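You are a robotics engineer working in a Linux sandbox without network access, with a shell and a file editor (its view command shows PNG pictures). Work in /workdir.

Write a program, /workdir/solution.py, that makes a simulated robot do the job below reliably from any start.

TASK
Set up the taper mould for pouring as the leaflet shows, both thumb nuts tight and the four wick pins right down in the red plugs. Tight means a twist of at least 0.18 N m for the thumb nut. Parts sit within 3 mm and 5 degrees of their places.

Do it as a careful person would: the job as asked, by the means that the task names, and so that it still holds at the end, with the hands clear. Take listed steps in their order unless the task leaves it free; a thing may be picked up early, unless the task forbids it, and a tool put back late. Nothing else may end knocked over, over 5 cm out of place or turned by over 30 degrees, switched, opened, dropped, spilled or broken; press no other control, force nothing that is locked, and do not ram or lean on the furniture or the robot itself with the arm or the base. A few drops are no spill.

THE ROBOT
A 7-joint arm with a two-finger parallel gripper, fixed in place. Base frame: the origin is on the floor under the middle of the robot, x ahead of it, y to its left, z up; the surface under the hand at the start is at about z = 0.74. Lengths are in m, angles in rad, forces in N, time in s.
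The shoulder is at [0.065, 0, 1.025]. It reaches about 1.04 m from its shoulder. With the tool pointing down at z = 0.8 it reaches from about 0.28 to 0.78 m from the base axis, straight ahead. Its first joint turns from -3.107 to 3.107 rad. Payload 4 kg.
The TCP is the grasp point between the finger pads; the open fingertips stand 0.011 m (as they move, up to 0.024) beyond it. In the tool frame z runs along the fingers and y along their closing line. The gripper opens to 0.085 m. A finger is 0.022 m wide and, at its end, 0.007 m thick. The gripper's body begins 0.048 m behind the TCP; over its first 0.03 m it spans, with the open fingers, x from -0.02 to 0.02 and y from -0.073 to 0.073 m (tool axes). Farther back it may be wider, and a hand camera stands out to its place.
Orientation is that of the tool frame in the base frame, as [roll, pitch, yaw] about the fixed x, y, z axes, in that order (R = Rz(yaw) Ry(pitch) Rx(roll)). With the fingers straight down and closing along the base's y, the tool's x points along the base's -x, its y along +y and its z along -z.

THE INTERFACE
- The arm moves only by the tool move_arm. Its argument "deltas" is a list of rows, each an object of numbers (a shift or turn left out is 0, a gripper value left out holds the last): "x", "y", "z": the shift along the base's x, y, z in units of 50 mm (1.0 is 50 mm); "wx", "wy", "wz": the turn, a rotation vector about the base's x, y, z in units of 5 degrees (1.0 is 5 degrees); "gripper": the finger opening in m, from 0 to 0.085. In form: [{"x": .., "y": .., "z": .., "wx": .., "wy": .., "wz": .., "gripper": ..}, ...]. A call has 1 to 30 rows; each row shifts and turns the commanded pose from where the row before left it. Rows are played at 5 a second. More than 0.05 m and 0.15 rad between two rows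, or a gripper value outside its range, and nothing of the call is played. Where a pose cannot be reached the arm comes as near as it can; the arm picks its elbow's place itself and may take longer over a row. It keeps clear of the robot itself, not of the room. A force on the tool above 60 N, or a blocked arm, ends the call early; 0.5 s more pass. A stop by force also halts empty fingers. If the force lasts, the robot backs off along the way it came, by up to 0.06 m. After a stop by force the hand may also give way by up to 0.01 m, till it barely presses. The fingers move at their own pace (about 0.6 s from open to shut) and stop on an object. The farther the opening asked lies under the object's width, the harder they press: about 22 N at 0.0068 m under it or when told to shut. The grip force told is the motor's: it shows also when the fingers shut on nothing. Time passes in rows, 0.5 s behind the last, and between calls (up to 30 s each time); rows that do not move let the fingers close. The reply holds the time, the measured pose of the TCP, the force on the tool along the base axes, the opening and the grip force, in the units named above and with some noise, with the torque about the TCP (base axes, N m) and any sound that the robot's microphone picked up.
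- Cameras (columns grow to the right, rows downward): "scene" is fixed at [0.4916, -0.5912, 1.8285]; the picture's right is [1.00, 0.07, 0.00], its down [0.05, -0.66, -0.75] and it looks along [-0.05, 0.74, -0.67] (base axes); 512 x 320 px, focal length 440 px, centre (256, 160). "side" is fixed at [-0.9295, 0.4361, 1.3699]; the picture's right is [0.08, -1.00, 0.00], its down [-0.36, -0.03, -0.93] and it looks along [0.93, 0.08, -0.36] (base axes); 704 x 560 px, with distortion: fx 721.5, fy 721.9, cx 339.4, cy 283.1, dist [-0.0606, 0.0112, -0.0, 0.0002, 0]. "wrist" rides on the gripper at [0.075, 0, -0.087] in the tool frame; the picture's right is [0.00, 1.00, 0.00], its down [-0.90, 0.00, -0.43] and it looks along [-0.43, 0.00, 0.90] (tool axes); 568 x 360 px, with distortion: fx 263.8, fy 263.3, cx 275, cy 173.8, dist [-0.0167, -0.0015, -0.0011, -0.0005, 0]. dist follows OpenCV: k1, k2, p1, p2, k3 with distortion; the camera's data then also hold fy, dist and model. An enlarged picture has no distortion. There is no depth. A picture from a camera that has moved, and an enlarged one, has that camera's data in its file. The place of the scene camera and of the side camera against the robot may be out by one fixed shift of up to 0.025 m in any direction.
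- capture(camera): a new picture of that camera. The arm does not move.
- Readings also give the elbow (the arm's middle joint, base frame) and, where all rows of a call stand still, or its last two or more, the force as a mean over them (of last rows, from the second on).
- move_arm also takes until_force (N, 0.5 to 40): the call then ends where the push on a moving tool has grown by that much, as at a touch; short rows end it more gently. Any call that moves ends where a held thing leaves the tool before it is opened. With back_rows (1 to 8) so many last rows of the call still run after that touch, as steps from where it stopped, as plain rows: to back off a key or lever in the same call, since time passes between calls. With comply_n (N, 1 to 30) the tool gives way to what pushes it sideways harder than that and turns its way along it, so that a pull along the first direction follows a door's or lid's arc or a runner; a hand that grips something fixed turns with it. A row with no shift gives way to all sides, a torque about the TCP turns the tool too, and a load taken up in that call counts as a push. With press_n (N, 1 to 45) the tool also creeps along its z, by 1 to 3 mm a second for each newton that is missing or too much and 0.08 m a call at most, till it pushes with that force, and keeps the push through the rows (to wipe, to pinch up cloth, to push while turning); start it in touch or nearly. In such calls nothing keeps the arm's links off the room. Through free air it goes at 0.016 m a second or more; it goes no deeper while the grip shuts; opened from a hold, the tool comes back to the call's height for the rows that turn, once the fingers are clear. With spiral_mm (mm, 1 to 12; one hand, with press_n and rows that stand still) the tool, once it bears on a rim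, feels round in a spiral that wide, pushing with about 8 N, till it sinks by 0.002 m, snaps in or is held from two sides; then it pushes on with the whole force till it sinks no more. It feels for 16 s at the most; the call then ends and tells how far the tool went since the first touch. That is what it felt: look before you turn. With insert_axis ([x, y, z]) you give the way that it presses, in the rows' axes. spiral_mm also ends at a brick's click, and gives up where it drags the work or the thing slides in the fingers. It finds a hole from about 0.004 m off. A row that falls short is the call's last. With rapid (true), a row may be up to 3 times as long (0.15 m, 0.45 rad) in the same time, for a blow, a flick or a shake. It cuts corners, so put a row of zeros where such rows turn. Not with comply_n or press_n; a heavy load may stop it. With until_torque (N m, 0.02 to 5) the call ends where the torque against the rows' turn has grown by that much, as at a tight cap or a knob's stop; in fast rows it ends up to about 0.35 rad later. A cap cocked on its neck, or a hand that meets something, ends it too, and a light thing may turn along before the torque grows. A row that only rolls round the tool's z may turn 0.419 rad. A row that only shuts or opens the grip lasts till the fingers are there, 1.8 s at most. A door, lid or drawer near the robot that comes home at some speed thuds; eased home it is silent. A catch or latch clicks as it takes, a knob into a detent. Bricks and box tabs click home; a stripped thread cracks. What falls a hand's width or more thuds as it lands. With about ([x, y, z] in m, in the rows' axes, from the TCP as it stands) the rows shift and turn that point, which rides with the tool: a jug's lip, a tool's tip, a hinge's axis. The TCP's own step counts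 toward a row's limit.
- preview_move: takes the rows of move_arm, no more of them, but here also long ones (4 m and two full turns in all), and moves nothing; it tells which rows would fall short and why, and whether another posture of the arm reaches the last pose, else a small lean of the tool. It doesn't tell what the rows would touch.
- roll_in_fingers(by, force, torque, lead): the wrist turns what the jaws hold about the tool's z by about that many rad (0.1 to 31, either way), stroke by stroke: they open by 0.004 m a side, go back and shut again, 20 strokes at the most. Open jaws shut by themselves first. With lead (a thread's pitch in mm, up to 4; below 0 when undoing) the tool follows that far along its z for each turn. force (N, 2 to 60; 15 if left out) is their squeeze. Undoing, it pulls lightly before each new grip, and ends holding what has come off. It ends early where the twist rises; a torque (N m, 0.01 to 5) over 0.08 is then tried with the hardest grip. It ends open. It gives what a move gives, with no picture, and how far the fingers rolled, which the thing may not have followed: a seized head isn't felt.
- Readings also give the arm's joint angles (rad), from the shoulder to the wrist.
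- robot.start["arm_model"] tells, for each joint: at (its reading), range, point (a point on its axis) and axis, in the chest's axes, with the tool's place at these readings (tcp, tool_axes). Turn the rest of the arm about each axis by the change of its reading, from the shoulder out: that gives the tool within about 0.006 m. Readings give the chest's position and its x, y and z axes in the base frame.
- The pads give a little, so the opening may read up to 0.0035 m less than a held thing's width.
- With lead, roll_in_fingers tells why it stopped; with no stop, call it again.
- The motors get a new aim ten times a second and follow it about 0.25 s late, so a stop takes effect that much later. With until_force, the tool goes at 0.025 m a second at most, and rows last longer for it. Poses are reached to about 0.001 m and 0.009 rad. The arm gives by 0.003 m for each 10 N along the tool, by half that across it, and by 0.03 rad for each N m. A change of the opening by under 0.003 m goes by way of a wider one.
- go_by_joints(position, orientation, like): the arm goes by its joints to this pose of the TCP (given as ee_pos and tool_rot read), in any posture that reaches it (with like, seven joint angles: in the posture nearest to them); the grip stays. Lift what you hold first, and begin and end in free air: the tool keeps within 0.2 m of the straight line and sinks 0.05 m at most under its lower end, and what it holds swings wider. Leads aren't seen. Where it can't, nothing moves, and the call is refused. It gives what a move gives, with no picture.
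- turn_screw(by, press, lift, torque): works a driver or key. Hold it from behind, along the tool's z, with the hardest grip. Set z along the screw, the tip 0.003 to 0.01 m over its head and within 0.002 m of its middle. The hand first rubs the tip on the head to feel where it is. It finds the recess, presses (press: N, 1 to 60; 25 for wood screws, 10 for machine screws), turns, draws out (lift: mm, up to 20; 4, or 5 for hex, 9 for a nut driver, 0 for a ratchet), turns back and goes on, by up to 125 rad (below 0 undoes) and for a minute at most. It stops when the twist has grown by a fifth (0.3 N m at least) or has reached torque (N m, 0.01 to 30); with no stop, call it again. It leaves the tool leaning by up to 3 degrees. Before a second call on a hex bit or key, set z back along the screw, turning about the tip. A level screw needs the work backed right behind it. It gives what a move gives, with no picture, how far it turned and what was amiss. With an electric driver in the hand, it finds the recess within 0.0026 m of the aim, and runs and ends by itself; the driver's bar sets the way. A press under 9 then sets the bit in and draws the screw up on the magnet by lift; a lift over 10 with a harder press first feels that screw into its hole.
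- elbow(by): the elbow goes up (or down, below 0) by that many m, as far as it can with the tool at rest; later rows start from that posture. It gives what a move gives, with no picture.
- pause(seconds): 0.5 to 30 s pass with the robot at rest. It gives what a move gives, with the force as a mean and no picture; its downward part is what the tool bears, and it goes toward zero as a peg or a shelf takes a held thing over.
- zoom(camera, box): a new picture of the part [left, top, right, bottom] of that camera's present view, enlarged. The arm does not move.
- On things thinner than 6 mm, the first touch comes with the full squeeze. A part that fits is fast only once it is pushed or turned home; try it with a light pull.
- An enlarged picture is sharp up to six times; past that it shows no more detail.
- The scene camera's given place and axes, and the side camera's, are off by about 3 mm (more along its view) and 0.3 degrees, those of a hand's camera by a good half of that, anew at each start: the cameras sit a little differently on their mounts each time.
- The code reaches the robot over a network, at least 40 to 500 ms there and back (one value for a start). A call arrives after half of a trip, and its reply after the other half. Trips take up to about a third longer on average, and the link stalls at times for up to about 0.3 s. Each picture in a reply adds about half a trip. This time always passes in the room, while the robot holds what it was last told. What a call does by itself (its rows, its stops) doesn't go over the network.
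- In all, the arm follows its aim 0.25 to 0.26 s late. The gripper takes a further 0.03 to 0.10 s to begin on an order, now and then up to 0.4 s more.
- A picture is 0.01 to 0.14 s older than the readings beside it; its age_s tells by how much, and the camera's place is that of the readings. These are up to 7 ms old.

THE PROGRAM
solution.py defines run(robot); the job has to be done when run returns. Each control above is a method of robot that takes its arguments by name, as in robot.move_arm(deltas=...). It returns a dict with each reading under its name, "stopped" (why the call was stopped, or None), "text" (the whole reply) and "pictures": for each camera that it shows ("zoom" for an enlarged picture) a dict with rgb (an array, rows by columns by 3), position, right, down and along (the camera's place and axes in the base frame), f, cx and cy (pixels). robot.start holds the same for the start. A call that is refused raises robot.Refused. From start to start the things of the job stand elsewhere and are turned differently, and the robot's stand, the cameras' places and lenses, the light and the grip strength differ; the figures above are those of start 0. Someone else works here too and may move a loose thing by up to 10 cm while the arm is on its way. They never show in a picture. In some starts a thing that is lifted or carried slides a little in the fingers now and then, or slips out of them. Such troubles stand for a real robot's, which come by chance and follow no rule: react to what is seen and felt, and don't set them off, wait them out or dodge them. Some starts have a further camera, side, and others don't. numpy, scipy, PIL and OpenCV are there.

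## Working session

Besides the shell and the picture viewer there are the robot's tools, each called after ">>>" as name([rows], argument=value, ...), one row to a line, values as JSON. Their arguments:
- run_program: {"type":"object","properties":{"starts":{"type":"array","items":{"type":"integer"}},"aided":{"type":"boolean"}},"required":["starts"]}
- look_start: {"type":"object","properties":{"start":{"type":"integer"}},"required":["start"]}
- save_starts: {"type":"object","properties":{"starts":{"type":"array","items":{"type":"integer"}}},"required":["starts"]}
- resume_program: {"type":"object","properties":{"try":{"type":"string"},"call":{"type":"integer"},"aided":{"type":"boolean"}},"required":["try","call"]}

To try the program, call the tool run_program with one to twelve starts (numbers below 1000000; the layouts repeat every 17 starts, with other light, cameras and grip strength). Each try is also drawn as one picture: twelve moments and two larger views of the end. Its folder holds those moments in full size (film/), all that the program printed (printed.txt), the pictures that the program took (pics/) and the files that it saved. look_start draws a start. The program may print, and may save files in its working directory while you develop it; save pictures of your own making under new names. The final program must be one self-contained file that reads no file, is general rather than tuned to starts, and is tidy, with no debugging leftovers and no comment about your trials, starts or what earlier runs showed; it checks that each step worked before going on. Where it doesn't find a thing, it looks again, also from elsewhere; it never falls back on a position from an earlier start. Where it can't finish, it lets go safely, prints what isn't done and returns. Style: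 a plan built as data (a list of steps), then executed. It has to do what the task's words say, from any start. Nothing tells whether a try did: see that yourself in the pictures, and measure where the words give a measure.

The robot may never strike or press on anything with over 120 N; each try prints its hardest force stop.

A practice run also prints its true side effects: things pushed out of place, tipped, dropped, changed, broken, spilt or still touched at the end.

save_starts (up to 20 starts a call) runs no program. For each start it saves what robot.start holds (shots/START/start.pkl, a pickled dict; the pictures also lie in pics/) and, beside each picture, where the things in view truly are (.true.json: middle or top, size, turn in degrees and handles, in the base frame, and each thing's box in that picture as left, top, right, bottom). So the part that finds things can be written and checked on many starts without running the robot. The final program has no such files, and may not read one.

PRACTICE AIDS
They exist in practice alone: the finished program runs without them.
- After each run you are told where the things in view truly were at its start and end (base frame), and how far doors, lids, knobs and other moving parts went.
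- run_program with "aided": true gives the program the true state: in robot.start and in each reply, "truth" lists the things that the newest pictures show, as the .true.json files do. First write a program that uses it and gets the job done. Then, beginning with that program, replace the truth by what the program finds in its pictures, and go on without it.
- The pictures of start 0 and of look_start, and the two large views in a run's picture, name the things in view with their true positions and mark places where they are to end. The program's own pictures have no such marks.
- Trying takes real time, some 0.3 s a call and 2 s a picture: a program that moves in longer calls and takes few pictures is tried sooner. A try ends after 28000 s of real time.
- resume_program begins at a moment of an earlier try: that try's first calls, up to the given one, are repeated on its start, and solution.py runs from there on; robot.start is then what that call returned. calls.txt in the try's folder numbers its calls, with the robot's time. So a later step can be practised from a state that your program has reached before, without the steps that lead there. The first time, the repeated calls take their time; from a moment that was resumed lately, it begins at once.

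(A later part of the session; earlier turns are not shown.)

```bash
cd /workdir && sed -n 290,540p src/h_job.py
```

```text
        places = (place for rest in ([LYING, LEANING] if kind is PIN else [UPRIGHT, LYING])
                  for place in self.scene.clearings(here, rest))
        drops = (stance(kind, place, hold, obstacles, 0.04, (4 * MM,)).tool for place in places)
        self.set_down(next((tool @ self.held.place for tool in drops if tool is not None), self.source))

    def stage(self, thing):
        """Moves a part to a clearing where it is handier, upright if that can be done; tells if it could."""
        kind, obstacles = thing.kind, self.scene.obstacles(thing)
        for rest in [UPRIGHT] * (kind is not PIN) + [LYING] * bool(lean(thing.place) > 25 * DEG):
            places = self.scene.clearings(thing, rest)
            for place, move in zip(places, transfers(kind, thing.place, places, HOLDS[kind], obstacles)):
                if move.hold and handy(kind, place, obstacles):
                    self.take(thing, move)
                    self.set_down(move.drop.tool @ inverse(move.hold.tool))
                    return True
        return False

    def drag(self, thing):
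        """Draws a part that cannot be gripped a little way, with the fingertips on its top; tells if it could."""
        arm, scene = self.arm, self.scene
        over = thing.skin[norm((thing.skin - thing.middle)[:, :2], axis=1) < thing.kind.width * 0.6]
        slide = scene.way_out(thing)
        tool = fingertips_on(np.array([*thing.middle[:2], over[:, 2].max()]), scene.obstacles(thing), slide)
        if tool is None:
            return False
        self.travel(self.overhead(tool), 0)
        scene.loose.remove(thing)
        arm.go(shifted(tool, -4 * MM * Z), 0.01, until_force=4)
        arm.shift(slide, 4 * MM, until_force=15)
        self.rise(0.04)
        self.study(Thing(thing.kind, shifted(thing.place, slide * 0.7)))
        self.search(thing.middle)
        return True

    def rearrange(self, things):
        """Moves one of some parts to a clearing, or else a neighbour that hems it in, or else drags it free."""
        scene = self.scene
        neighbours = [other for other in scene.loose if other not in things and any(
            other.gap(thing) < 0.06 and not handy(thing.kind, thing.place, scene.obstacles(thing))
            and handy(thing.kind, thing.place, scene.obstacles(thing, other)) for thing in things)]
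        if not any(map(self.stage, things + neighbours)) and not any(map(self.drag, things)):
            raise Unfinished(f"the {things[0].kind.name} cannot be gripped")

    def fetch(self, seat):
        """Clears a seat, and takes up the part that is handiest for it."""
        scene, kind = self.scene, seat.kind
        for _ in range(12):
            goal = Thing(kind, scene.place_of(seat, seat.foot))
            parts = [thing for thing in scene.loose if thing.kind is kind]
            if not parts:
                raise Unfinished(f"no further {kind.name} is to be seen")
            strays = scene.strays(goal)
            moves = {part: next(transfers(kind, part.place, [goal.place], seating_holds(kind),
                                          scene.obstacles(part), seat.depth + 0.01)) for part in parts}
            thing = min(parts, key=lambda part: moves[part].cost - 100 * (part in strays))
            if moves[thing].hold and all(stray is thing for stray in strays):
                return self.take(thing, moves[thing])
            self.rearrange(strays or parts)
        raise Unfinished(f"no {kind.name} can be made ready")

    def seating(self, seat):
        """The tool pose that has the held part in a seat, were it held as planned."""
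        place, obstacles = self.scene.place_of(seat, seat.foot), self.scene.obstacles()
        tool = stance(seat.kind, place, self.hold, obstacles, seat.depth + 0.01, (4 * MM,)).tool
        if tool is None:
            raise Setback(f"the {seat.kind.name} cannot be brought to its seat")
        return tool

    def approach(self, seat):
        """Brings the held part over its seat, checking on the mould on the way; returns the part's place."""
        above = from_polar(*polar(self.seating(seat))[:4], 0, 0)
        aside = 0 if seat.kind.round else 0.1 * self.scene.base.place[:3, 1]  # a bar would hide the mould
        self.travel(self.overhead(min(shifted(above, aside), shifted(above, -aside),
                                      key=lambda tool: abs(polar(tool)[1] - 0.4))))
        self.check_mould()
        place, seen = self.seating(seat) @ inverse(self.hold.tool), self.look_in_hand()
        tool = place @ inverse(self.held.place)
        room = clearance(tool, hand(self.hold.width + 8 * MM), self.scene.obstacles())
        if not seen or not joints(tool) or room < 0.3 * MM:
            raise Setback(f"the {seat.kind.name} sits badly in the fingers")
        self.travel(self.overhead(tool))
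        self.lower(shifted(tool, (seat.depth + 6 * MM) * Z))
        return place

    def hole_for(self, seat, place):
        """A pin's place, moved under its hole as the guide shows it from here."""
        guide = self.scene.seated[GUIDE_SEAT]
        hole = np.array([seat.x, 0, 8]) * MM
        views = self.scene.screened([self.picture_of(carry(guide.place, hole + circle(8) * 0.03), 0.15)], guide)
        seen, quality = fit(GUIDE, guide.place, views, leeway(1.5, 0.01, 0.01, 0.2), 2.5 * MM)
        return shifted(place, (carry(seen, hole) - place[:3, 3]) * (X + Y)) if quality > 0.5 else place

    def set_in(self, seat, place):
        """Lowers the held part into its seat by feel; tells if it got there."""
        arm, kind = self.arm, seat.kind

        def left():
            self.check_grip()
            return (arm.tool @ self.held.place)[2, 3] - place[2, 3]

        for _ in range(3):
            if not self.look_in_hand():
                break
            if kind is PIN:
                place = self.hole_for(seat, place)
            tool = place @ inverse(self.held.place)
            arm.settle(tool, 0.6 * MM, self.held.corners)
            bears = not arm.go(tool if kind is PIN else shifted(tool, -4 * MM * Z), 2.5 * MM, until_force=5)
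            if left() > 2.5 * MM and kind is not PIN:
                arm.feel_in()
            if left() < 5 * MM if kind is PIN else bears and left() < 2.5 * MM:
                return True
            arm.shift((seat.depth + 6 * MM - left()) * Z, 0.01, until_force=20)
        return False

    # The steps

    def place(self, seat):
        """Fetches a part and sets it in its seat."""
        if seat in self.scene.seated:
            return
        self.fetch(seat)
        if not any(self.set_in(seat, self.approach(seat)) for _ in range(2)):
            raise Setback(f"the {seat.kind.name} does not go in")
        self.let_go()
        self.check_seat(seat)

    def hover(self, seat, aim):
        """Goes over a seated part to work on it; returns the pose that `aim` finds for it among the obstacles."""
        def go_over():
            part = self.scene.seated[seat]
            tool = aim(part, self.scene.obstacles(part))
            if tool is None:
                raise Unfinished(f"there is no room to work on the {seat.kind.name}")
            self.travel(self.overhead(shifted(tool, 0.03 * Z)), 0.04)
            return tool

        go_over()
        self.check_mould()
        return go_over()

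    def screw(self, seat, turns, twist=None):
        """Turns a nut down by so many turns, or within them till it takes a twist."""
        arm = self.arm
        tool = self.hover(seat, lambda nut, around: stance(NUT, nut.place, KNURL, around, 0.02, (7 * MM,)).tool)
        self.lower(tool, 0.01)
        arm.settle(tool, 0.5 * MM)
        taken = arm.roll(turns, twist or SNUG)
        self.rise(0.045)
        self.check_seat(seat, home=bool(twist))
        self.rise(0.1)
        arm.untangle()
        if twist and not taken:
            raise Setback("the nut did not take the twist")

    def press(self, seat):
        """Pushes a pin right down with the shut fingertips."""
        arm, top = self.arm, (seat.home * MM + PIN.corners[:, 2].max()) * Z + seat.x * MM * X
        tool = self.hover(seat, lambda _, around: fingertips_on(carry(self.scene.base.place, top), around))
        arm.grip(0)
        self.lower(shifted(tool, 0.015 * Z))
        arm.settle(tool, 0.8 * MM)
        bears = not arm.go(shifted(tool, -8 * MM * Z), 2 * MM, until_force=15)
        proud = arm.tool[2, 3] - tool[2, 3]
        self.rise(0.045)
        arm.grip(0.04)
        self.check_seat(seat, home=True)
        if not bears or proud > 6 * MM:
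            raise Setback("the pin is not right down")

    def look_over(self, _=None):
        if not self.inspect():
            raise Setback("the mould has been disturbed")

    def recover(self):
        """Gets the hand free and empty, and takes stock."""
        point = self.arm.tool[:3, 3]
        self.rise(0.05)
        if self.held is not None:
            self.put_away()
        self.inspect()
        self.search(point)

    def leave(self):
        """Sets down what is held and takes the open hand up and away."""
        self.rise(0.05)
        if self.held is not None:
            self.put_away()
        self.travel(station(bearing(self.arm.tool[:3, 3]), 0.45, 1.24), FULL_OPENING)


Step = namedtuple("Step", "words action seat details", defaults=((),))
PLAN = [
    *(Step(f"plug {k} in its socket", Job.place, seat) for k, seat in enumerate(PLUGS, 1)),
    *(Step(f"tube {k} on its plug", Job.place, seat) for k, seat in enumerate(TUBES, 1)),
    Step("pouring head on the tubes", Job.place, HEAD_SEAT),
    Step("pin guide on the head", Job.place, GUIDE_SEAT),
    # One nut tightened alone would tip the head over the outer tube, so both come down before either pulls.
    Step("thumb nut 1 on its stud", Job.place, NUTS[0]),
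    Step("thumb nut 1 run down", Job.screw, NUTS[0], (5,)),
    Step("thumb nut 2 on its stud", Job.place, NUTS[1]),
    Step("thumb nut 2 snug", Job.screw, NUTS[1], (8, SNUG)),
    Step("thumb nut 1 snug", Job.screw, NUTS[0], (3, SNUG)),
    Step("thumb nut 2 tight", Job.screw, NUTS[1], (3, TIGHT)),
    Step("thumb nut 1 tight", Job.screw, NUTS[0], (3, TIGHT)),
    Step("thumb nut 2 still tight", Job.screw, NUTS[1], (3, TIGHT)),
    *(Step(f"wick pin {k} {words}", action, seat) for k, seat in enumerate(PINS, 1)
      for words, action in (("through the guide", Job.place), ("right down in its plug", Job.press))),
    Step("the whole mould looked over", Job.look_over, HEAD_SEAT),
]


def work(job, done):
    """Takes the steps in their order. After a setback, those whose part has left its seat are taken again."""
    setbacks, upset = 0, False
    while len(done) < len(PLAN):
        step = next(step for step in PLAN if step not in done)
        try:
            if job.scene is None:
                job.begin()
            elif upset:
                job.recover()
                done -= {each for each in done if each.seat not in job.scene.seated}
            else:
                step.action(job, step.seat, *step.details)
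                done.add(step)
            upset = False
        except (Setback, job.arm.robot.Refused) as setback:
            print(f"{step.words}: {setback}")
            setbacks, upset = setbacks + 1, True
            if setbacks > 25:
                raise Unfinished("too much has gone wrong") from setback


def run(robot):
    job, done = Job(robot), set()
    try:
        work(job, done)
    except Unfinished as reason:
        print(f"Stopping: {reason}")
    try:
        job.leave()
    except (Setback, Unfinished, robot.Refused) as reason:
        print(f"While leaving: {reason}")
    for step in PLAN:
        if step not in done:
            print(f"Not done: {step.words}")
```

```bash
cd /workdir && cat dev/trace.py dev/util.py dev/build.sh dev/ed.py dev/show.py dev/stat.py
```

```text
# ---- development only ----
import pickle as _pk, time as _tm, traceback as _tb
np.set_printoptions(precision=1,suppress=True,linewidth=200,sign=' ',floatmode='fixed')
_F=open('trace.txt','w'); _N=[0]; _T={}; _FITS=[]; _CH=[]; _Q=[0,0]; _JOB=[None]
def _log(*a): print(*a,file=_F,flush=True)
_NAMES={'base':'mould base','plug':'tip plug','tube':'mould tube','head':'pouring head','guide':'pin guide','pin':'wick pin','nut':'thumb nut'}
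class _Proxy:
    def __init__(s,r): s._r=r; s.start=r.start; s.Refused=r.Refused; _T['t']=r.start.get('truth',[])
    def __getattr__(s,name):
        def call(**k):
            try: r=getattr(s._r,name)(**k)
            except s.Refused as e: _log('   REFUSED',name,str(e)[:150]); raise
            _N[0]+=1
            if r.get('truth'): _T['t']=r['truth']
            if name=='zoom': r['pictures']['zoom']['n']=_N[0]
            else:
                o={a:b for a,b in k.items() if a not in('deltas','position','orientation','like','insert_axis')}
                snd=[l for l in r['text'].split('\n') if 'sound' in l or 'hear' in l or 'first touch' in l or 'rolled' in l]
                _log('   #%d t%.0f %s[%d] %s p'%(_N[0],r.get('clock',0),name[:4],len(k.get('deltas',[])),o or ''),np.array(r['ee_pos'])*1e3,'F',np.array(r['wrist_force']),'w%.1f'%(r['gripper_width']*1e3),'j3 %.1f j7 %.1f'%(r['joint angles'][2],r['joint angles'][6]),(r['stopped'] or '')[:110],*snd)
                if name[:4]=='roll':
                    _log('      moment',np.array(r['moment'])*100)
                    if not isinstance(r.get('fingers rolled'),float): _log('KEYS',{a:b for a,b in r.items() if a not in('text','truth')}); r['fingers rolled']=float(r['text'].split('fingers rolled:')[1].split()[0])
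            return r
        return call
_vi=View.__init__
def _vinit(s,p): _vi(s,p); s.n=p.get('n')
View.__init__=_vinit
def _tell(kind=None): _log('   truth',[(t['name'].split()[-1],*[round(c*1e3) for c in t['centre']],t.get('tilt')) for t in _T['t'] if kind is None or t['name']==_NAMES[kind.name]])
def _wrap(cls,name,quiet=False):
    f=getattr(cls,name)
    def g(*a,**k):
        t=_tm.process_time()
        if not quiet: _log('>',name,*[(x.kind.name,x.x) for x in a if isinstance(x,Seat)],*[(x.kind.name,(x.middle*1e3).round().tolist(),round(lean(x.place)/DEG)) for x in a if isinstance(x,Thing)],*['cost %.1f tilt %.0f/%.0f open %.0f'%(x.cost,180-lean(x.pick.tool)/DEG,180-lean(x.drop.tool)/DEG,x.pick.opening*1e3) for x in a if isinstance(x,Transfer)])
        _Q[0]+=quiet
        try: return f(*a,**k)
        except (Setback,Unfinished) as e:
            if not getattr(e,'told',0): _log('!!',type(e).__name__,e); e.told=1
            raise
        finally:
            _Q[0]-=quiet
            if name in('screw','press') and _T['t']: _tell()
            if name=='begin' and a[0].scene:
                c=a[0].scene; _pk.dump(dict(base=c.base.place,things=[(t.kind.name,t.place) for t in c.loose],fixtures=c.fixtures,spots=c.spots,leaflet=c.leaflet,outline=c.outline),open('scene.pkl','wb'))
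    setattr(cls,name,g)
for _n in 'begin search study take set_in set_down stage drag let_go approach check_mould put_away look_in_hand hole_for check_seat recover fetch inspect screw press find_base leave'.split(): _wrap(Job,_n)
_wrap(Chart,'find',True); _wrap(Chart,'examine',True)
def _vs(views): return [(v.n,v.camera,[(a,[tuple(x) for x in b]) for a,b in v.screens]) for v in views]
def _chart(name):
    f=getattr(Chart,name)
    def g(s,kind,*a,**k):
        t=_tm.process_time(); r=f(s,kind,*a,**k)
        _log('    ',name,kind.name,'pics',s.views[0].n,s.views[-1].n,'c%d'%len(_CH),'cpu%.0f'%(_tm.process_time()-t),*['q%.2f %s l%.0f e%s;'%(q,(carry(p,kind.middle)*1e3).round(),lean(p)/DEG,_err(kind,p)) for p,q in (r[:a[0]+1] if name=='find' else [r]) if p is not None])
        _CH.append((name,kind.name,a,k,s.low+s.span/2,s.span/2,s.bench,_vs(s.views),r,_T['t'])); return r
    setattr(Chart,name,g)
_chart('find'); _chart('examine')
def _truth(kind,place):
    mid=carry(place,(kind.skin.max(0)+kind.skin.min(0))/2)
    c=[np.array(t['centre']) for t in _T['t'] if t['name']==_NAMES.get(kind.name)]
    return (mid-min(c,key=lambda x:norm(x-mid)))*1e3 if c else ''
def _err(kind,p): e=_truth(kind,p); return round(float(norm(e))) if len(e) else ''
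_fit=fit
def fit(kind,guess,views,spread,reach):
    p,q=_fit(kind,guess,views,spread,reach)
    if not _Q[0]:
        inhand=p[2,3]<0.5; w=_JOB[0].arm.tool@p if inhand else p
        if not _Q[1] or q<0.5:
            _log('     fit',kind.name,'pics',[v.n for v in views][-3:],'q%.2f'%q,'d',(carry(p,kind.middle)-carry(guess,kind.middle))*1e3,'rot',turn_between(guess,p)/DEG,'foot%.1f'%((w[2,3]-BENCH)*1e3),'err',_truth(kind,w),'i%d'%len(_FITS))
            _FITS.append((kind.name,guess,p,spread,reach,_vs(views)))
    return p,q
_cf=Scene.confirm
def _confirm(s,v):
    _Q[1]=1
    try: return _cf(s,v)
    finally: _Q[1]=0
Scene.confirm=_confirm
_ts=Job.take_stock
def _take_stock(j,*a,**k):
    r=_ts(j,*a,**k); s=j.scene; _log('   stock missing',[(k.name,s.missing(k)) for k in MOVABLE if s.missing(k)],'leaflet',s.leaflet is not None,[(t.kind.name,_err(t.kind,t.place),round(lean(t.place)/DEG)) for t in s.loose]); return r
Job.take_stock=_take_stock
_cal=calibrate
def calibrate(kind,guess,views):
    m,p,q=_cal(kind,guess,views); _log('   calib',len(views),m[:3,3]*1e3,turn_between(np.eye(4),m)/DEG*10,'q%.2f'%q,'err',_truth(kind,p)); return m,p,q
_ji=Job.__init__
def _jinit(s,r): _ji(s,r); _JOB[0]=s
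Job.__init__=_jinit
_run=run
def run(robot):
    t=_tm.time()
    try: _run(_Proxy(robot))
    except Exception: _log(_tb.format_exc()); print(_tb.format_exc()[-600:])
    finally:
        _pk.dump(_FITS,open('fits.pkl','wb')); _pk.dump(_CH,open('charts.pkl','wb'))
        print('calls',_N[0],'real %.0f cpu %.0f'%(_tm.time()-t,_tm.process_time()))
import sys, glob, pickle, json, importlib, os
import numpy as np, cv2
np.set_printoptions(precision=2,suppress=True,sign=' ',floatmode='fixed',linewidth=170)
def load_src():
    src=''.join(open(f).read() for f in sorted(glob.glob('/workdir/src/*.py')))
    open('/workdir/dev/sol.py','w').write(src)
    sys.path.insert(0,'/workdir/dev')
    import sol
    return sol
def pic(path):
    c=json.load(open(path[:-4]+'.json')); c['rgb']=cv2.imread(path)[...,::-1].copy(); return c
def draw(S,kind,place,view,im=None,col=(0,255,0),scale=1,reach=3):
    if im is None: im=cv2.resize(np.clip(view.rgb[...,::-1],0,255).astype('u1'),None,fx=scale,fy=scale,interpolation=cv2.INTER_CUBIC)
    P=S.model_edges(kind,S.carry(S.inverse(place),view.eye))[0]; W=S.carry(place,P); W=W[view.shows(W)]
    for u in view.project(W): cv2.circle(im,tuple(int(round(k)) for k in ((u+.5)*scale-.5)*16),16,(255,0,255),-1,cv2.LINE_AA,4)
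    m=S.match_edges(kind,place,view,reach)
    for u in m.pixels: cv2.circle(im,tuple(int(round(k)) for k in ((u+.5)*scale-.5)*16),16,col,-1,cv2.LINE_AA,4)
    return im
def grid(ims,cols):
    H=max(i.shape[0] for i in ims); W=max(i.shape[1] for i in ims); rows=(len(ims)+cols-1)//cols
    M=np.zeros((rows*H,cols*W,3),np.uint8)
    for k,i in enumerate(ims): M[k//cols*H:k//cols*H+i.shape[0],k%cols*W:k%cols*W+i.shape[1]]=i
    return M
def logs():
    out={}
    for f in sorted(glob.glob('/workdir/runs/01[23]_start*/log.pkl')):
        out[int(f.split('start')[1].split('/')[0])]=pickle.load(open(f,'rb'))
    return out
def fits(S,run):
    K={k.name:k for k in S.SIGNS}; out=[]; P=zooms(run)
    for k,g,p,s,r,vs in pickle.load(open(f'/workdir/runs/{run}/fits.pkl','rb')):
        def mk(vs=vs):
            V=[]
            for n,c,sc in vs:
                v=S.View(pic(P[n])); v.camera=c; v.screens=[(a,[S.Solid(*x) for x in b]) for a,b in sc]; V.append(v)
            return V
        out.append((K[k],g,p,s,r,mk))
    return out

def zooms(run):
    files=sorted(glob.glob(f'/workdir/runs/{run}/pics/*_zoom.png'),key=lambda f:int(os.path.basename(f).split('_')[0]))
    calls=[int(l.split()[0]) for l in open(f'/workdir/runs/{run}/calls.txt') if l.strip().endswith('zoom')]
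    return dict(zip(calls[len(calls)-len(files):],files))

def rview(S,path,w=0.087,mount=None):
    v=S.View(pic(path)); v=v.behind([(v.camera@S.inverse(S.LENS),S.hand(w))])
    if mount is not None: v.camera=v.camera@mount
    return v
def truth(layout):
    out={}
    for d in glob.glob('/workdir/shots/*'):
        if int(os.path.basename(d))%17==layout:
            for f in glob.glob(d+'/pics/*.true.json'):
                T=json.load(open(f))
                for t in (T if isinstance(T,list) else T.get('things',T)): out[(t['name'],tuple(np.round(t['centre'],2)))]=t
            break
    return list(out.values())
N={'base':'mould base','plug':'tip plug','tube':'mould tube','head':'pouring head','guide':'pin guide','pin':'wick pin','nut':'thumb nut','leaflet':'x'}
#!/bin/bash
cd /workdir; cat src/*.py > /tmp/clean.py; python3 dev/lint.py /tmp/clean.py
if [ "$1" = final ]; then cat src/*.py > solution.py; else cat src/*.py dev/trace.py $1 > solution.py; fi
python3 -c "import ast;ast.parse(open('/workdir/solution.py').read())"; wc -l solution.py
def sub(p,*pairs):
    p='/workdir/src/'+p; s=open(p).read()
    for a,b in pairs:
        if isinstance(a,tuple): i=s.index(a[0]); a=s[i:s.index(a[1],i+1)] if a[1] else s[i:]
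        assert s.count(a)==1,(s.count(a),a)
        s=s.replace(a,b)
    open(p,'w').write(s)
import sys; sys.path.insert(0,'/workdir/dev')
from util import *
S=load_src(); ims=[]
for a in sys.argv[1:]:
    run,idx=a.split(':'); F=fits(S,run)
    for i in idx.split(','):
        k,g,p,s,r,mk=F[int(i)]; v=mk()[-1]; im=draw(S,k,p,v,scale=640/v.size[0]); cv2.putText(im,f'{run} i{i}',(5,15),0,.5,(255,255,255)); ims.append(im)
cv2.imwrite('/tmp/show.png',grid(ims,2 if len(ims)<5 else 3)); print('ok')
import sys,re,glob,numpy as np,collections
np.set_printoptions(precision=1,suppress=True,sign=' ',floatmode='fixed',linewidth=200)
G=collections.defaultdict(list)
for f in [f for a in sys.argv[1:] for f in glob.glob(f'/workdir/runs/{a}*/trace.txt')]:
    ctx='';k=0
    for l in open(f):
        if l.startswith('>'): ctx=l.split()[1]; k=0
        m=re.match(r'\s+fit (\w+) pics .*q([\d.]+) d \[(.*?)\] rot \[(.*?)\] foot(\S+) err (\[.*?\])?',l)
        if m:
            k+=1
            e=[float(x) for x in m[6][1:-1].split()] if m[6] else [np.nan]*3
            G[(ctx,m[1],k if ctx=='take' else 0)].append([float(m[2]),*map(float,m[3].split()),*map(float,m[4].split()),*e])
for key in sorted(G):
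    if key[2] in(1,2): continue
    A=np.array(G[key]); print('%-12s %-5s %d n%3d q min %.2f med %.2f'%(*key,len(A),A[:,0].min(),np.median(A[:,0])),'d',A[:,1:4].mean(0),A[:,1:4].std(0),'rot',A[:,4:7].mean(0),A[:,4:7].std(0),'err',np.nanmedian(A[:,7:],0),np.nanmedian(abs(A[:,7:]-np.nanmedian(A[:,7:],0)),0)*1.5)
```

```bash
cd /workdir && cat dev/fake.py; ls runs; ls runs/017_start113; nproc; free -g
```

```text
"""Offline stand-in: exact kinematics, stubbed vision, random slips. usage: fake.py layout seed slip [v]"""
import sys; sys.path.insert(0,'/workdir/dev')
from util import *
import time, math, traceback, types
S=types.ModuleType('sol'); sys.modules['sol']=S
exec(compile(''.join(open(f).read() for f in sorted(glob.glob('/workdir/src/*.py'))),'/tmp/clean.py','exec'),S.__dict__)
globals().update({k:v for k,v in S.__dict__.items() if not k.startswith('__') and k not in('run','fit','grid')})
K={k.name:k for k in S.SIGNS}; V=False
def log(*a):
    if V: print(*a,flush=True)
class World:
    class Refused(Exception): pass
    def __init__(s,layout,seed,slip):
        s.rng=np.random.default_rng(seed); s.slip=slip; s.W=W=pickle.load(open(f'/workdir/dev/w{layout}.pkl','rb'))
        s.base=Thing(BASE,W['base']); s.things=[]; s.notes=[]; s.drops=[]
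        for k,p in W['things']:
            k=K[k]
            if lean(p)<8*DEG:
                z=p[2,3]-BENCH; p=level(p); p[2,3]+= 0.012 if k is GUIDE else 0.0065 if k is PIN else 0.01 if z>0.006 else 0
            s.things.append(Thing(k,p))
        s.tool=station(0.5,0.45,1.2); s.w=0.085; s.held=None; s.fuse=None; s.clock=0; s.calls=0; s.start=s.reply(); s.twist={}
        s.start['pictures']={'wrist':dict(f=263.8,cx=275,cy=173.8,rgb=np.zeros((360,568,3),'u1'))}
    def reply(s,stopped=None,**k):
        s.calls+=1
        return {'ee_pos':s.tool[:3,3].copy(),'tool_rot':Rotation.from_matrix(s.tool[:3,:3]).as_euler('xyz'),'gripper_width':s.w,'stopped':stopped,'wrist_force':[0,0,0],'joint angles':joints(s.tool) or [bearing(s.tool[:3,3]),0,0,0,0,0,0],**k}
    def seat_of(s,t,tol=3*MM):
        l=inverse(s.base.place)@t.place; m=carry(l,t.kind.middle)
        if lean(l)<4*DEG or t.kind is TUBE and lean(l)>176*DEG:
            for q in SEATS:
                if q.kind is t.kind and norm(m[:2]-(q.x*MM,0))<tol: return q,(m[2]-t.kind.middle[2])/MM
        return None,None
    def fixed(s):
        P=[s.W['fixtures'],COLUMN]
        if s.W['leaflet'] is not None: P.append(carry(s.W['leaflet'],LEAFLET.skin))
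        return np.vstack(P)
    def touch(s,tool,sink):
        if lowest(tool,s.w)<BENCH: return 'bench'
        for t in s.things+[s.base]:
            if t is not s.held and norm(t.middle-tool[:3,3])<0.4 and clearance(tool,hand(round(s.w,4)),t.skin)<-0.7*MM: return t
        if clearance(tool,hand(round(s.w,4)),s.fixed())<-4*MM: return 'fixture'
        if s.held:
            h=Thing(s.held.kind,tool@s.rel); q,foot=s.seat_of(h)
            if q: return 'seat' if sink and foot<(q.home if q.kind is PIN else q.foot)-0.3 else None
            if sink and h.skin[:,2].min()<BENCH-0.6*MM: return 'rest'
            if norm(h.middle-s.src)>0.06:
                for t in s.things+[s.base]:
                    if t is not s.held and norm(t.middle-h.middle)<0.3 and t.gap(h)<-1.5*MM: return t
    def scatter(s,t,at,radius,keep=False):
        k=t.kind
        for n in range(300):
            r=s.rng.random()
            R=np.eye(3) if r<(0.3 if k.round else 0.85) and k is not PIN else turn(math.pi*X) if r<0.55 and k in(PLUG,NUT) or k is HEAD and r<0.93 else turn(90*DEG*Y) if k.round else turn(90*DEG*X) if k is HEAD else np.eye(3)
            if k is PIN: R=turn(87.7*DEG*Y)
            R=t.place[:3,:3] if keep else turn(s.rng.uniform(0,7)*Z)@R
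            c=k.skin@R.T; xy=at[:2]+s.rng.normal(size=2)*radius*(1+n/100)
            new=Thing(k,pose(np.r_[xy-(R@k.middle)[:2],BENCH-c[:,2].min()],R))
            if min(within(s.W['outline'],p) for p in new.corners)>0.005 and all(o.gap(new)>0.5*MM and new.gap(o)>0.5*MM for o in s.things+[s.base] if o is not t) and distance(k.solids,carry(inverse(new.place),s.fixed())).min()>0.002:
                t.place=new.place; log('   ** now',k.name,(t.middle*1e3).round(),round(lean(t.place)/DEG)); return
        raise RuntimeError('no place')
    def fingers(s,o):
        if s.held:
            if o>s.w:
                t,s.held,s.w=s.held,None,o
                if s.seat_of(t)[0] is None:
                    gap=t.skin[:,2].min()-BENCH
                    if gap>0.014: s.notes.append(f'released {t.kind.name} {gap*1e3:.0f} up')
                    if gap>0.014 or 8<lean(t.place)/DEG<82: s.scatter(t,t.middle,0.01)
            return
        w=o
        if o<s.w:
            for t in s.things:
                l=carry(inverse(s.tool),carry(t.place,skin(t.kind.solids,1.5*MM))) if norm(t.middle-s.tool[:3,3])<0.2 else np.zeros((0,3))
                l=l[(abs(l[:,0])<0.011)&(l[:,2]<0.024)&(l[:,2]>-0.02)&(abs(l[:,1])<s.w/2)]
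                if len(l):
                    l=l[l[:,2]<fingertip(min(0.085,np.ptp(l[:,1])))]
                    if len(l) and np.ptp(l[:,1])>w:
                        w=np.ptp(l[:,1]); s.held=t; t.place=shifted(t.place,-(l[:,1].max()+l[:,1].min())/2*s.tool[:3,1]); s.rel=inverse(s.tool)@t.place; s.src=t.middle
                        s.fuse=s.rng.integers(4,30) if s.rng.random()<s.slip else None
        s.w=w
    def move_arm(s,deltas,until_force=None,**k):
        assert 1<=len(deltas)<=30; s.clock+=0.2*len(deltas)+1
        if s.held is None and s.rng.random()<s.slip/40 and s.tool[2,3]>0.95:
            c=[t for t in s.things if s.seat_of(t)[0] is None and t.kind is not PIN]
            if c: t=c[s.rng.integers(len(c))]; s.drops.append('moved '+t.kind.name); s.scatter(t,t.middle,0.04,True)
        for r in deltas:
            d=np.array([r.get(a,0) for a in 'xyz'])*0.05; w=np.array([r.get(a,0) for a in('wx','wy','wz')])*5*DEG
            assert norm(d)<=0.0501 and norm(w)<=0.1501,(d,w)
            if 'gripper' in r: assert 0<=r['gripper']<=0.085; s.fingers(r['gripper'])
            n=1 if s.tool[2,3]>1.06 else math.ceil(norm(d)/(0.001 if until_force and norm(d)<0.011 else 0.012)) or 1
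            for i in range(n if norm(d)+norm(w)>0 else 0):
                new=pose(s.tool[:3,3]+d/n,turn(w/n)@s.tool[:3,:3])
                if norm(new[:3,3]-WRIST*new[:3,2]-SHOULDER)>UPPER_ARM+FOREARM: s.notes.append('reach'); return s.reply('short')
                hit=s.touch(new,d[2]<-1e-5)
                if isinstance(hit,Thing) and s.w==0:
                    q,foot=s.seat_of(hit)
                    if q and q.kind is PIN and foot>q.home: hit.place=shifted(hit.place,d/n); hit=None
                    elif not q and abs(d[2])<1e-4: hit.place=shifted(hit.place,d/n); hit=None
                    elif until_force: s.dragging=hit; return s.reply('force')
                elif s.w==0 and getattr(s,'dragging',None) and until_force==15 and abs(d[2])<1e-4: s.dragging.place=shifted(s.dragging.place,d/n)
                if hit is not None and not(d[2]>0 and norm(d[:2])<0.3*d[2] and s.touch(s.tool,False)):
                    if hit not in('seat','rest'): s.notes.append(f'hit {hit if isinstance(hit,str) else hit.kind.name} f={until_force} held={s.held and s.held.kind.name}'); log('   **',s.notes[-1],s.tool[:3,3])
                    if until_force or hit in('seat','rest'): return s.reply('force')
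                s.tool=new
                if s.held: s.held.place=new@s.rel
            if s.held and s.fuse is not None:
                s.fuse-=1
                if s.fuse<0:
                    t,s.held,s.w=s.held,None,0; s.drops.append(t.kind.name); s.scatter(t,t.middle,0.04); return s.reply('left')
        return s.reply()
    def go_by_joints(s,position,orientation,like): s.tool=pose(position,Rotation.from_euler('xyz',orientation).as_matrix()); return s.reply()
    def roll_in_fingers(s,by,force,torque,lead):
        t=min((t for t in s.things if t.kind is NUT),key=lambda t:norm(t.middle-s.tool[:3,3])); q,foot=s.seat_of(t)
        room=max(0,foot-141.8)*2*math.pi; a=min(by,15.4,room); d=-a/2/math.pi*MM*Z; t.place=shifted(t.place,d); s.tool=shifted(s.tool,d); s.clock+=4*a+5
        return s.reply('torque asked for' if a==room else None,**{'fingers rolled':a})
    def zoom(s,camera,box):
        assert 0<=box[0]<box[2]<=568 and 0<=box[1]<box[3]<=360,box
        c=s.tool@LENS; k=142/(box[2]-box[0]); s.clock+=0.5
        return s.reply(pictures={'zoom':dict(rgb=np.zeros((90,142,3),'u1'),position=c[:3,3],right=c[:3,0],down=c[:3,1],along=c[:3,2],f=263.8*k,cx=(275-box[0])*k,cy=(173.8-box[1])*k)})
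    def shot(s): return [Thing(t.kind,t.place) for t in s.things+[s.base]]
_vi=S.View.__init__
def vinit(v,p): _vi(v,p); v.cam0=v.camera.copy(); v.things=R.shot()
S.View.__init__=vinit
def seen(kind,views):
    out={}
    for v in views:
        F=v.camera@inverse(v.cam0)
        for i,t in enumerate(v.things):
            if t.kind is kind and v.frames(carry(F@t.place,kind.corners)).any() and visible(kind,F@t.place,v)>0.04: out[i]=F@t.place
    return list(out.values())
def ffit(kind,guess,views,spread,reach):
    for p in sorted(seen(kind,views),key=lambda p:norm(carry(p,kind.middle)-carry(guess,kind.middle)))[:1]:
        c=[p@pose(2*kind.middle,turn(math.pi*X))]*kind.reversible+[p]; p=max(c,key=lambda p:p[:3,2]@guess[:3,2])
        if kind.round: p=pose(p[:3,3],turn(swing(guess[:3,2],p[:3,2]))@guess[:3,:3])
        elif p[:3,0]@guess[:3,0]<0: p=p@pose(rotation=turn(math.pi*Z))
        if norm(carry(p,kind.corners)-carry(guess,kind.corners),axis=1).max()<reach+2*MM: return shifted(p,R.rng.normal(size=3)*0.15*MM),0.9
    return guess,0.1
S.fit=ffit; S.agreement=lambda k,p,v:ffit(k,p,v,0,0)[1]; S.calibrate=lambda k,g,v:(np.eye(4),R.base.place,0.95 if len(v)>2 else 0)
class FChart:
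    def __init__(s,views,centre,radius,bench=None): s.views,s.c,s.r=views,np.array(centre[:2]),radius
    def bench_under(s,p): return R.W['outline']
    def fixtures(s): return R.W['fixtures']
    def clearings(s): return R.W['spots']
    def find(s,kind,wanted,taken=(),floors=(0,)):
        if kind is LEAFLET: return [(R.W['leaflet'],0.9)]
        return [(p,0.9) for p in seen(kind,s.views) if apart(kind,p,taken) and abs(carry(p,kind.middle)[:2]-s.c).max()<s.r]
    def examine(s,kind,taken): return (s.find(kind,1,taken)+[(None,0)])[0]
S.Chart=FChart
CNT={}
def wrap_(n):
    f=getattr(S.Job,n)
    def g(*a,**k):
        CNT[n]=CNT.get(n,0)+1; t=time.time(); log('>',n,*[(x.kind.name,x.x) for x in a if isinstance(x,Seat)],*[(x.kind.name,(x.middle*1e3).round().tolist(),round(lean(x.place)/DEG)) for x in a if isinstance(x,Thing)],*[(round(x.cost,1),round(180-lean(x.pick.tool)/DEG),round(180-lean(x.drop.tool)/DEG)) for x in a if isinstance(x,Transfer)])
        try: return f(*a,**k)
        finally:
            if time.time()-t>8 and n in('stage','put_away'): log('   slow',n,round(time.time()-t))
    setattr(S.Job,n,g)
for n in 'fetch take stage drag put_away recover study screw press'.split(): wrap_(n)
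def trial(layout,seed,slip):
    global R; R=World(layout,seed,slip); CNT.clear(); out=[]; t=time.time(); S.print=lambda *a:(out.append(a[0]),log('PRINT',*a))
    try: S.run(R)
    except Exception: out.append('CRASH '+traceback.format_exc()[-700:])
    ok=sum(R.seat_of(t)[0] is not None and abs(R.seat_of(t)[1]-R.seat_of(t)[0].home)<2 for t in R.things)
    print(f'L{layout} s{seed}','OK' if ok==16 else f'FAIL {ok}',f'sim {R.clock:.0f} calls {R.calls} cpu {time.time()-t:.0f}',{k:v for k,v in CNT.items() if k in('stage','drag','put_away','recover')},R.drops,R.notes[:6],[o for o in out if not o.startswith('Not done') and 'left the fingers' not in o][:5],flush=True)
if __name__=='__main__':
    V=len(sys.argv)>4
    for seed in sys.argv[2].split(','):
        for l in sys.argv[1].split(','): trial(int(l),int(seed),float(sys.argv[3]))
002_start0
003_start0
004_start10
006_start10
007_start10
008_start10
009_start0
009_start1
009_start15
009_start19
009_start24
009_start28
009_start31
009_start5
010_start1
010_start10
011_start10
012_start51
012_start52
012_start53
012_start54
012_start55
012_start56
012_start57
012_start58
012_start59
013_start51
013_start55
013_start56
013_start66
014_start57
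014_start61
015_start57
016_start57
016_start61
016_start68
016_start69
017_start103
017_start104
017_start105
017_start106
017_start107
017_start111
017_start113
017_start114
017_start115
017_start116
017_start117
017_start118
calls.txt
charts.pkl
film
film.png
fits.pkl
pics
printed.txt
scene.pkl
solution.py
trace.txt
2
               total        used        free      shared  buff/cache   available
Mem:               3           0           3           0           0           3
Swap:              0           0           0
```

View /workdir/start0/pics/000_scene.png

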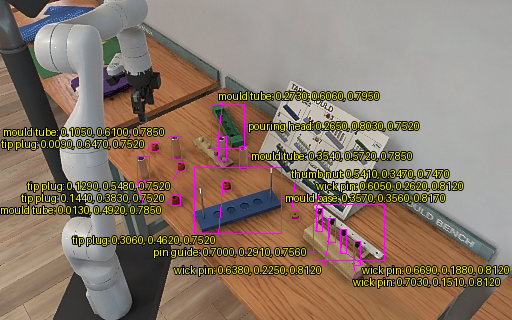

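```bash
cd /workdir && for s in 103 104 105 106 107 111 114 115 116 117 118; do echo "== $s"; grep -v '^Not done' runs/017_start$s/printed.txt | uniq -c | head -24 | cut -c1-130; done
```

```text
== 103
      1 plug 4 in its socket: the plug is not as it was seen
      4 wick pin 1 through the guide: the pin does not go in
      2 wick pin 1 through the guide: something has been moved
      6 wick pin 1 through the guide: the arm did not get there
      1 wick pin 1 through the guide: the pin is not as it was seen
      1 wick pin 1 through the guide: the fingers did not close on the pin
      4 wick pin 1 through the guide: the arm did not get there
      1 wick pin 1 through the guide: the fingers did not close on the pin
      4 wick pin 1 through the guide: the arm did not get there
      1 wick pin 1 through the guide: something has been moved
      1 wick pin 1 through the guide: the arm did not get there
      1 Stopping: too much has gone wrong
      1 calls 1624 real 7326 cpu 592
== 104
      1 plug 4 in its socket: the plug is not as it was seen
      2 wick pin 1 through the guide: the pin does not go in
      1 wick pin 2 through the guide: something has been moved
      1 Stopping: the pin cannot be gripped
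      1 calls 668 real 4481 cpu 272
== 105
      3 wick pin 1 through the guide: the pin does not go in
      1 wick pin 1 through the guide: something has been moved
      1 wick pin 2 through the guide: something has been moved
      1 wick pin 2 through the guide: the pin is not as it was seen
      1 wick pin 3 through the guide: something has been moved
      6 wick pin 4 through the guide: something has been moved
      1 Stopping: the pin cannot be gripped
      1 calls 1355 real 7451 cpu 892
== 106
      1 wick pin 1 through the guide: the pin does not go in
      1 wick pin 2 through the guide: the pin does not go in
      1 wick pin 2 through the guide: something has been moved
      1 wick pin 2 through the guide: the pin does not go in
      1 wick pin 2 through the guide: something has been moved
      2 wick pin 2 through the guide: the pin is not as it was seen
     17 wick pin 2 through the guide: something has been moved
      1 Stopping: the pin cannot be gripped
      1 calls 1491 real 8102 cpu 856
== 107
      1 tube 3 on its plug: the tube has left the fingers
      2 tube 4 on its plug: something has been moved
      1 tube 4 on its plug: the tube is not as it was seen
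      1 Stopping: the tube cannot be gripped
      1 calls 838 real 4067 cpu 825
== 111
      1 tube 4 on its plug: the hand met something on its way down
      1 wick pin 1 through the guide: the pin does not go in
      2 wick pin 2 through the guide: the pin does not go in
      2 wick pin 2 through the guide: something has been moved
     20 wick pin 2 through the guide: row 1 steps farther than a row can; nothing moved
      1 Stopping: too much has gone wrong
      1 While leaving: row 1 steps farther than a row can; nothing moved
      1 calls 847 real 4684 cpu 317
== 114
      1 plug 3 in its socket: the plug is not as it was seen
      1 wick pin 1 through the guide: the pin does not go in
      1 wick pin 2 through the guide: the pin does not go in
      7 wick pin 3 through the guide: the pin is not as it was seen
      1 wick pin 4 through the guide: the pin is not as it was seen
      1 wick pin 4 through the guide: something has been moved
      7 wick pin 4 through the guide: the pin is not as it was seen
      1 Stopping: the pin cannot be gripped
      1 calls 1528 real 8684 cpu 1178
== 115
      2 wick pin 3 through the guide: the pin does not go in
      1 wick pin 3 through the guide: the pin is not as it was seen
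      1 wick pin 3 through the guide: the fingers did not close on the pin
      1 Stopping: the pin cannot be gripped
      1 calls 708 real 4107 cpu 243
== 116
      1 plug 4 in its socket: the plug has left the fingers
      1 tube 4 on its plug: the tube has left the fingers
     24 tube 4 on its plug: the arm did not get there
      1 Stopping: too much has gone wrong
      1 calls 1277 real 4605 cpu 337
== 117
      1 tube 4 on its plug: something has been moved
      1 tube 4 on its plug: the tube is not as it was seen
      3 tube 4 on its plug: something has been moved
      1 tube 4 on its plug: the tube is not as it was seen
      1 tube 4 on its plug: something has been moved
      2 tube 4 on its plug: the tube is not as it was seen
      1 tube 4 on its plug: something has been moved
      1 tube 4 on its plug: the tube is not as it was seen
      1 tube 4 on its plug: something has been moved
      1 tube 4 on its plug: the tube is not as it was seen
      1 tube 4 on its plug: something has been moved
      5 tube 4 on its plug: the tube is not as it was seen
      1 tube 4 on its plug: something has been moved
      1 tube 4 on its plug: the tube is not as it was seen
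      1 Stopping: the tube cannot be gripped
      1 calls 2764 real 11910 cpu 2250
== 118
      3 wick pin 1 through the guide: the pin does not go in
      1 wick pin 1 through the guide: something has been moved
      1 wick pin 1 through the guide: the pin does not go in
      1 wick pin 1 through the guide: something has been moved
      1 wick pin 1 through the guide: the arm did not get there
      1 wick pin 1 through the guide: something has been moved
      1 wick pin 1 through the guide: the fingers did not close on the pin
      1 wick pin 1 through the guide: the arm did not get there
      1 wick pin 1 through the guide: the fingers did not close on the pin
      1 Stopping: the pin cannot be gripped
      1 calls 1322 real 7644 cpu 987
```

```bash
cd /workdir && grep -n '^!!' runs/017_start117/trace.txt | head -5; n=$(grep -n '^!!' runs/017_start117/trace.txt | head -1 | cut -d: -f1); sed -n "$((n-25)),$((n+130))p" runs/017_start117/trace.txt | grep -v '^   #' | cut -c1-230
```

```text
270:!! Setback something has been moved
320:!! Setback the tube is not as it was seen
404:!! Setback something has been moved
449:!! Setback something has been moved
539:!! Setback something has been moved
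> approach ('tube', -69)
> check_mould
     fit base pics [208] q0.86 d [ 0.1 -0.0  0.0] rot [-0.0  0.0  0.0] foot0.0 err [-0.4 -0.1  0.1] i52
> look_in_hand
     fit tube pics [209] q0.79 d [-0.1  0.4  0.0] rot [ 0.3 -0.4  0.0] foot176.3 err [-0.1 -0.7 -0.7] i53
> set_in ('tube', -69)
> look_in_hand
     fit tube pics [212] q0.77 d [-0.0  0.0 -0.5] rot [-0.1  0.1 -0.0] foot41.5 err [-0.2 -0.4 -0.5] i54
> let_go
> check_seat ('tube', -69)
     fit tube pics [219] q0.96 d [-0.5  0.6 -0.4] rot [ 0.2 -0.2 -0.0] foot25.6 err [ 0.7 -0.2 -1.4] i55
> fetch ('tube', 69)
> stage ('tube', [647.0, -220.0, 895.0], 57)
> take ('tube', [647.0, -220.0, 895.0], 57) cost 4.7 tilt 28/30 open 44
     fit tube pics [221] q0.11 d [ 1.8  1.3 -0.5] rot [ 0.6 -0.1 -0.2] foot131.0 err [ 202.5 -291.0   83.5] i56
!! Setback something has been moved
> recover
> inspect
     fit base pics [230, 233, 236] q0.90 d [ 0.1  0.1  0.0] rot [-0.0  0.0  0.0] foot0.0 err [-0.4  0.1  0.1] i57
     fit tube pics [230, 233, 236] q0.09 d [-0.4 -0.1 -1.2] rot [ 1.3  1.1 -0.0] foot24.9 err [42.6 15.9 -2.2] i58
     fit tube pics [230, 233, 236] q0.96 d [-0.9  0.6 -0.6] rot [ 0.1 -0.0 -0.0] foot25.4 err [ 0.4 -0.1 -1.6] i59
     fit tube pics [230, 233, 236] q0.94 d [ 0.2  0.8 -0.7] rot [ 0.1 -0.0 -0.0] foot25.3 err [ 0.3  0.1 -1.7] i60
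     fit tube pics [230, 233, 236] q0.96 d [ 0.1  1.1 -0.6] rot [ 0.0 -0.1  0.0] foot25.4 err [ 0.3 -0.1 -1.6] i61
     fit plug pics [230, 233, 236] q0.92 d [-0.6 -0.4  0.4] rot [ 0.3  0.7 -0.0] foot12.4 err [-0.5  0.5 -0.4] i62
> search
     find tube pics 239 252 c10 cpu14 q0.61 [ 301.0 -388.0  913.0] l76 e442; q0.52 [ 637.0 -299.0  749.0] l89 e422;
> study ('tube', [301.0, -388.0, 913.0], 76)
     examine tube pics 254 260 c11 cpu8 q0.42 [ 401.0 -470.0  936.0] l61 e526;
> study ('tube', [637.0, -299.0, 749.0], 89)
     examine tube pics 263 269 c12 cpu11 q0.58 [ 644.0 -267.0  895.0] l69 e401;
   stock missing [] leaflet True [('head', 3, 1), ('guide', 3, 4), ('nut', 87, 0), ('nut', 2, 0), ('pin', 4, 1), ('pin', 3, 1), ('pin', 3, 1), ('pin', 3, 1), ('tube', 401, 69)]
> fetch ('tube', 69)
> stage ('tube', [644.0, -267.0, 895.0], 69)
> take ('tube', [644.0, -267.0, 895.0], 69) cost 5.3 tilt 39/30 open 44
     fit tube pics [272] q0.53 d [ 3.8 -1.3  0.3] rot [-0.0 -0.2  0.5] foot140.2 err [ 202.1 -340.0   84.3] i63
     fit tube pics [272] q0.54 d [-0.0 -0.7  0.1] rot [-0.0  0.0  0.0] foot140.3 err [ 202.1 -340.7   84.4] i64
     fit tube pics [272, 275] q0.11 d [-0.1 -0.3 -0.7] rot [ 1.1 -0.1 -0.0] foot138.7 err [ 202.0 -341.0   83.7] i65
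     fit tube pics [272, 275] q0.11 d [-0.0 -0.1 -0.1] rot [ 0.0 -0.0 -0.0] foot138.6 err [ 202.0 -341.1   83.5] i66
!! Setback the tube is not as it was seen
> recover
> inspect
     fit base pics [285, 288, 291] q0.90 d [-0.0 -0.1  0.0] rot [-0.0  0.0 -0.0] foot0.0 err [-0.5 -0.0  0.1] i67
     fit tube pics [285, 288, 291] q0.10 d [-0.7 -0.0 -1.0] rot [ 1.0  1.1 -0.0] foot25.0 err [42.3 15.8 -2.0] i68
     fit tube pics [285, 288, 291] q0.94 d [-1.0  0.7 -0.7] rot [-0.0 -0.0 -0.0] foot25.3 err [ 0.3 -0.2 -1.7] i69
     fit tube pics [285, 288, 291] q0.93 d [ 0.2  0.9 -0.7] rot [ 0.1  0.0 -0.0] foot25.3 err [ 0.3  0.2 -1.7] i70
     fit tube pics [285, 288, 291] q0.94 d [ 0.1  1.1 -0.7] rot [ 0.0 -0.1 -0.0] foot25.3 err [ 0.3 -0.1 -1.7] i71
     fit plug pics [285, 288, 291] q0.94 d [-0.5 -0.4  0.4] rot [-0.0  0.3 -0.0] foot12.4 err [-0.5  0.5 -0.4] i72
> search
     find tube pics 294 307 c13 cpu5 q0.77 [ 323.0 -537.0  757.0] l93 e580; q0.36 [ 636.0 -298.0  754.0] l75 e420;
> study ('tube', [323.0, -537.0, 757.0], 93)
     examine tube pics 309 315 c14 cpu15 q0.47 [ 424.0 -464.0  902.0] l71 e515;
> study ('tube', [636.0, -298.0, 754.0], 75)
     examine tube pics 318 324 c15 cpu15 q0.54 [ 643.0 -273.0  889.0] l57 e404;
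> study ('tube', [644.0, -123.0, 772.0], 52)
     examine tube pics 327 333 c16 cpu13 q0.51 [ 745.0 -131.0  775.0] l66 e364;
   stock missing [('tube', 1)] leaflet True [('head', 3, 1), ('guide', 3, 4), ('nut', 87, 0), ('nut', 2, 0), ('pin', 4, 1), ('pin', 3, 1), ('pin', 3, 1), ('pin', 3, 1)]
     find tube pics 336 376 c17 cpu11 q0.95 [ 549.0  184.0  751.0] l90 e2; q0.44 [ 642.0 -192.0  747.0] l92 e335;
> study ('tube', [549.0, 184.0, 751.0], 90)
     examine tube pics 379 385 c18 cpu9 q0.42 [ 621.0   75.0  829.0] l46 e152;
> study ('tube', [642.0, -192.0, 747.0], 92)
     examine tube pics 388 394 c19 cpu10 q0.61 [600.0 -85.0 812.0] l66 e220;
   stock missing [] leaflet True [('head', 3, 1), ('guide', 3, 4), ('nut', 87, 0), ('nut', 2, 0), ('pin', 4, 1), ('pin', 3, 1), ('pin', 3, 1), ('pin', 3, 1), ('tube', 220, 66)]
> fetch ('tube', 69)
> stage ('tube', [600.0, -85.0, 812.0], 66)
```

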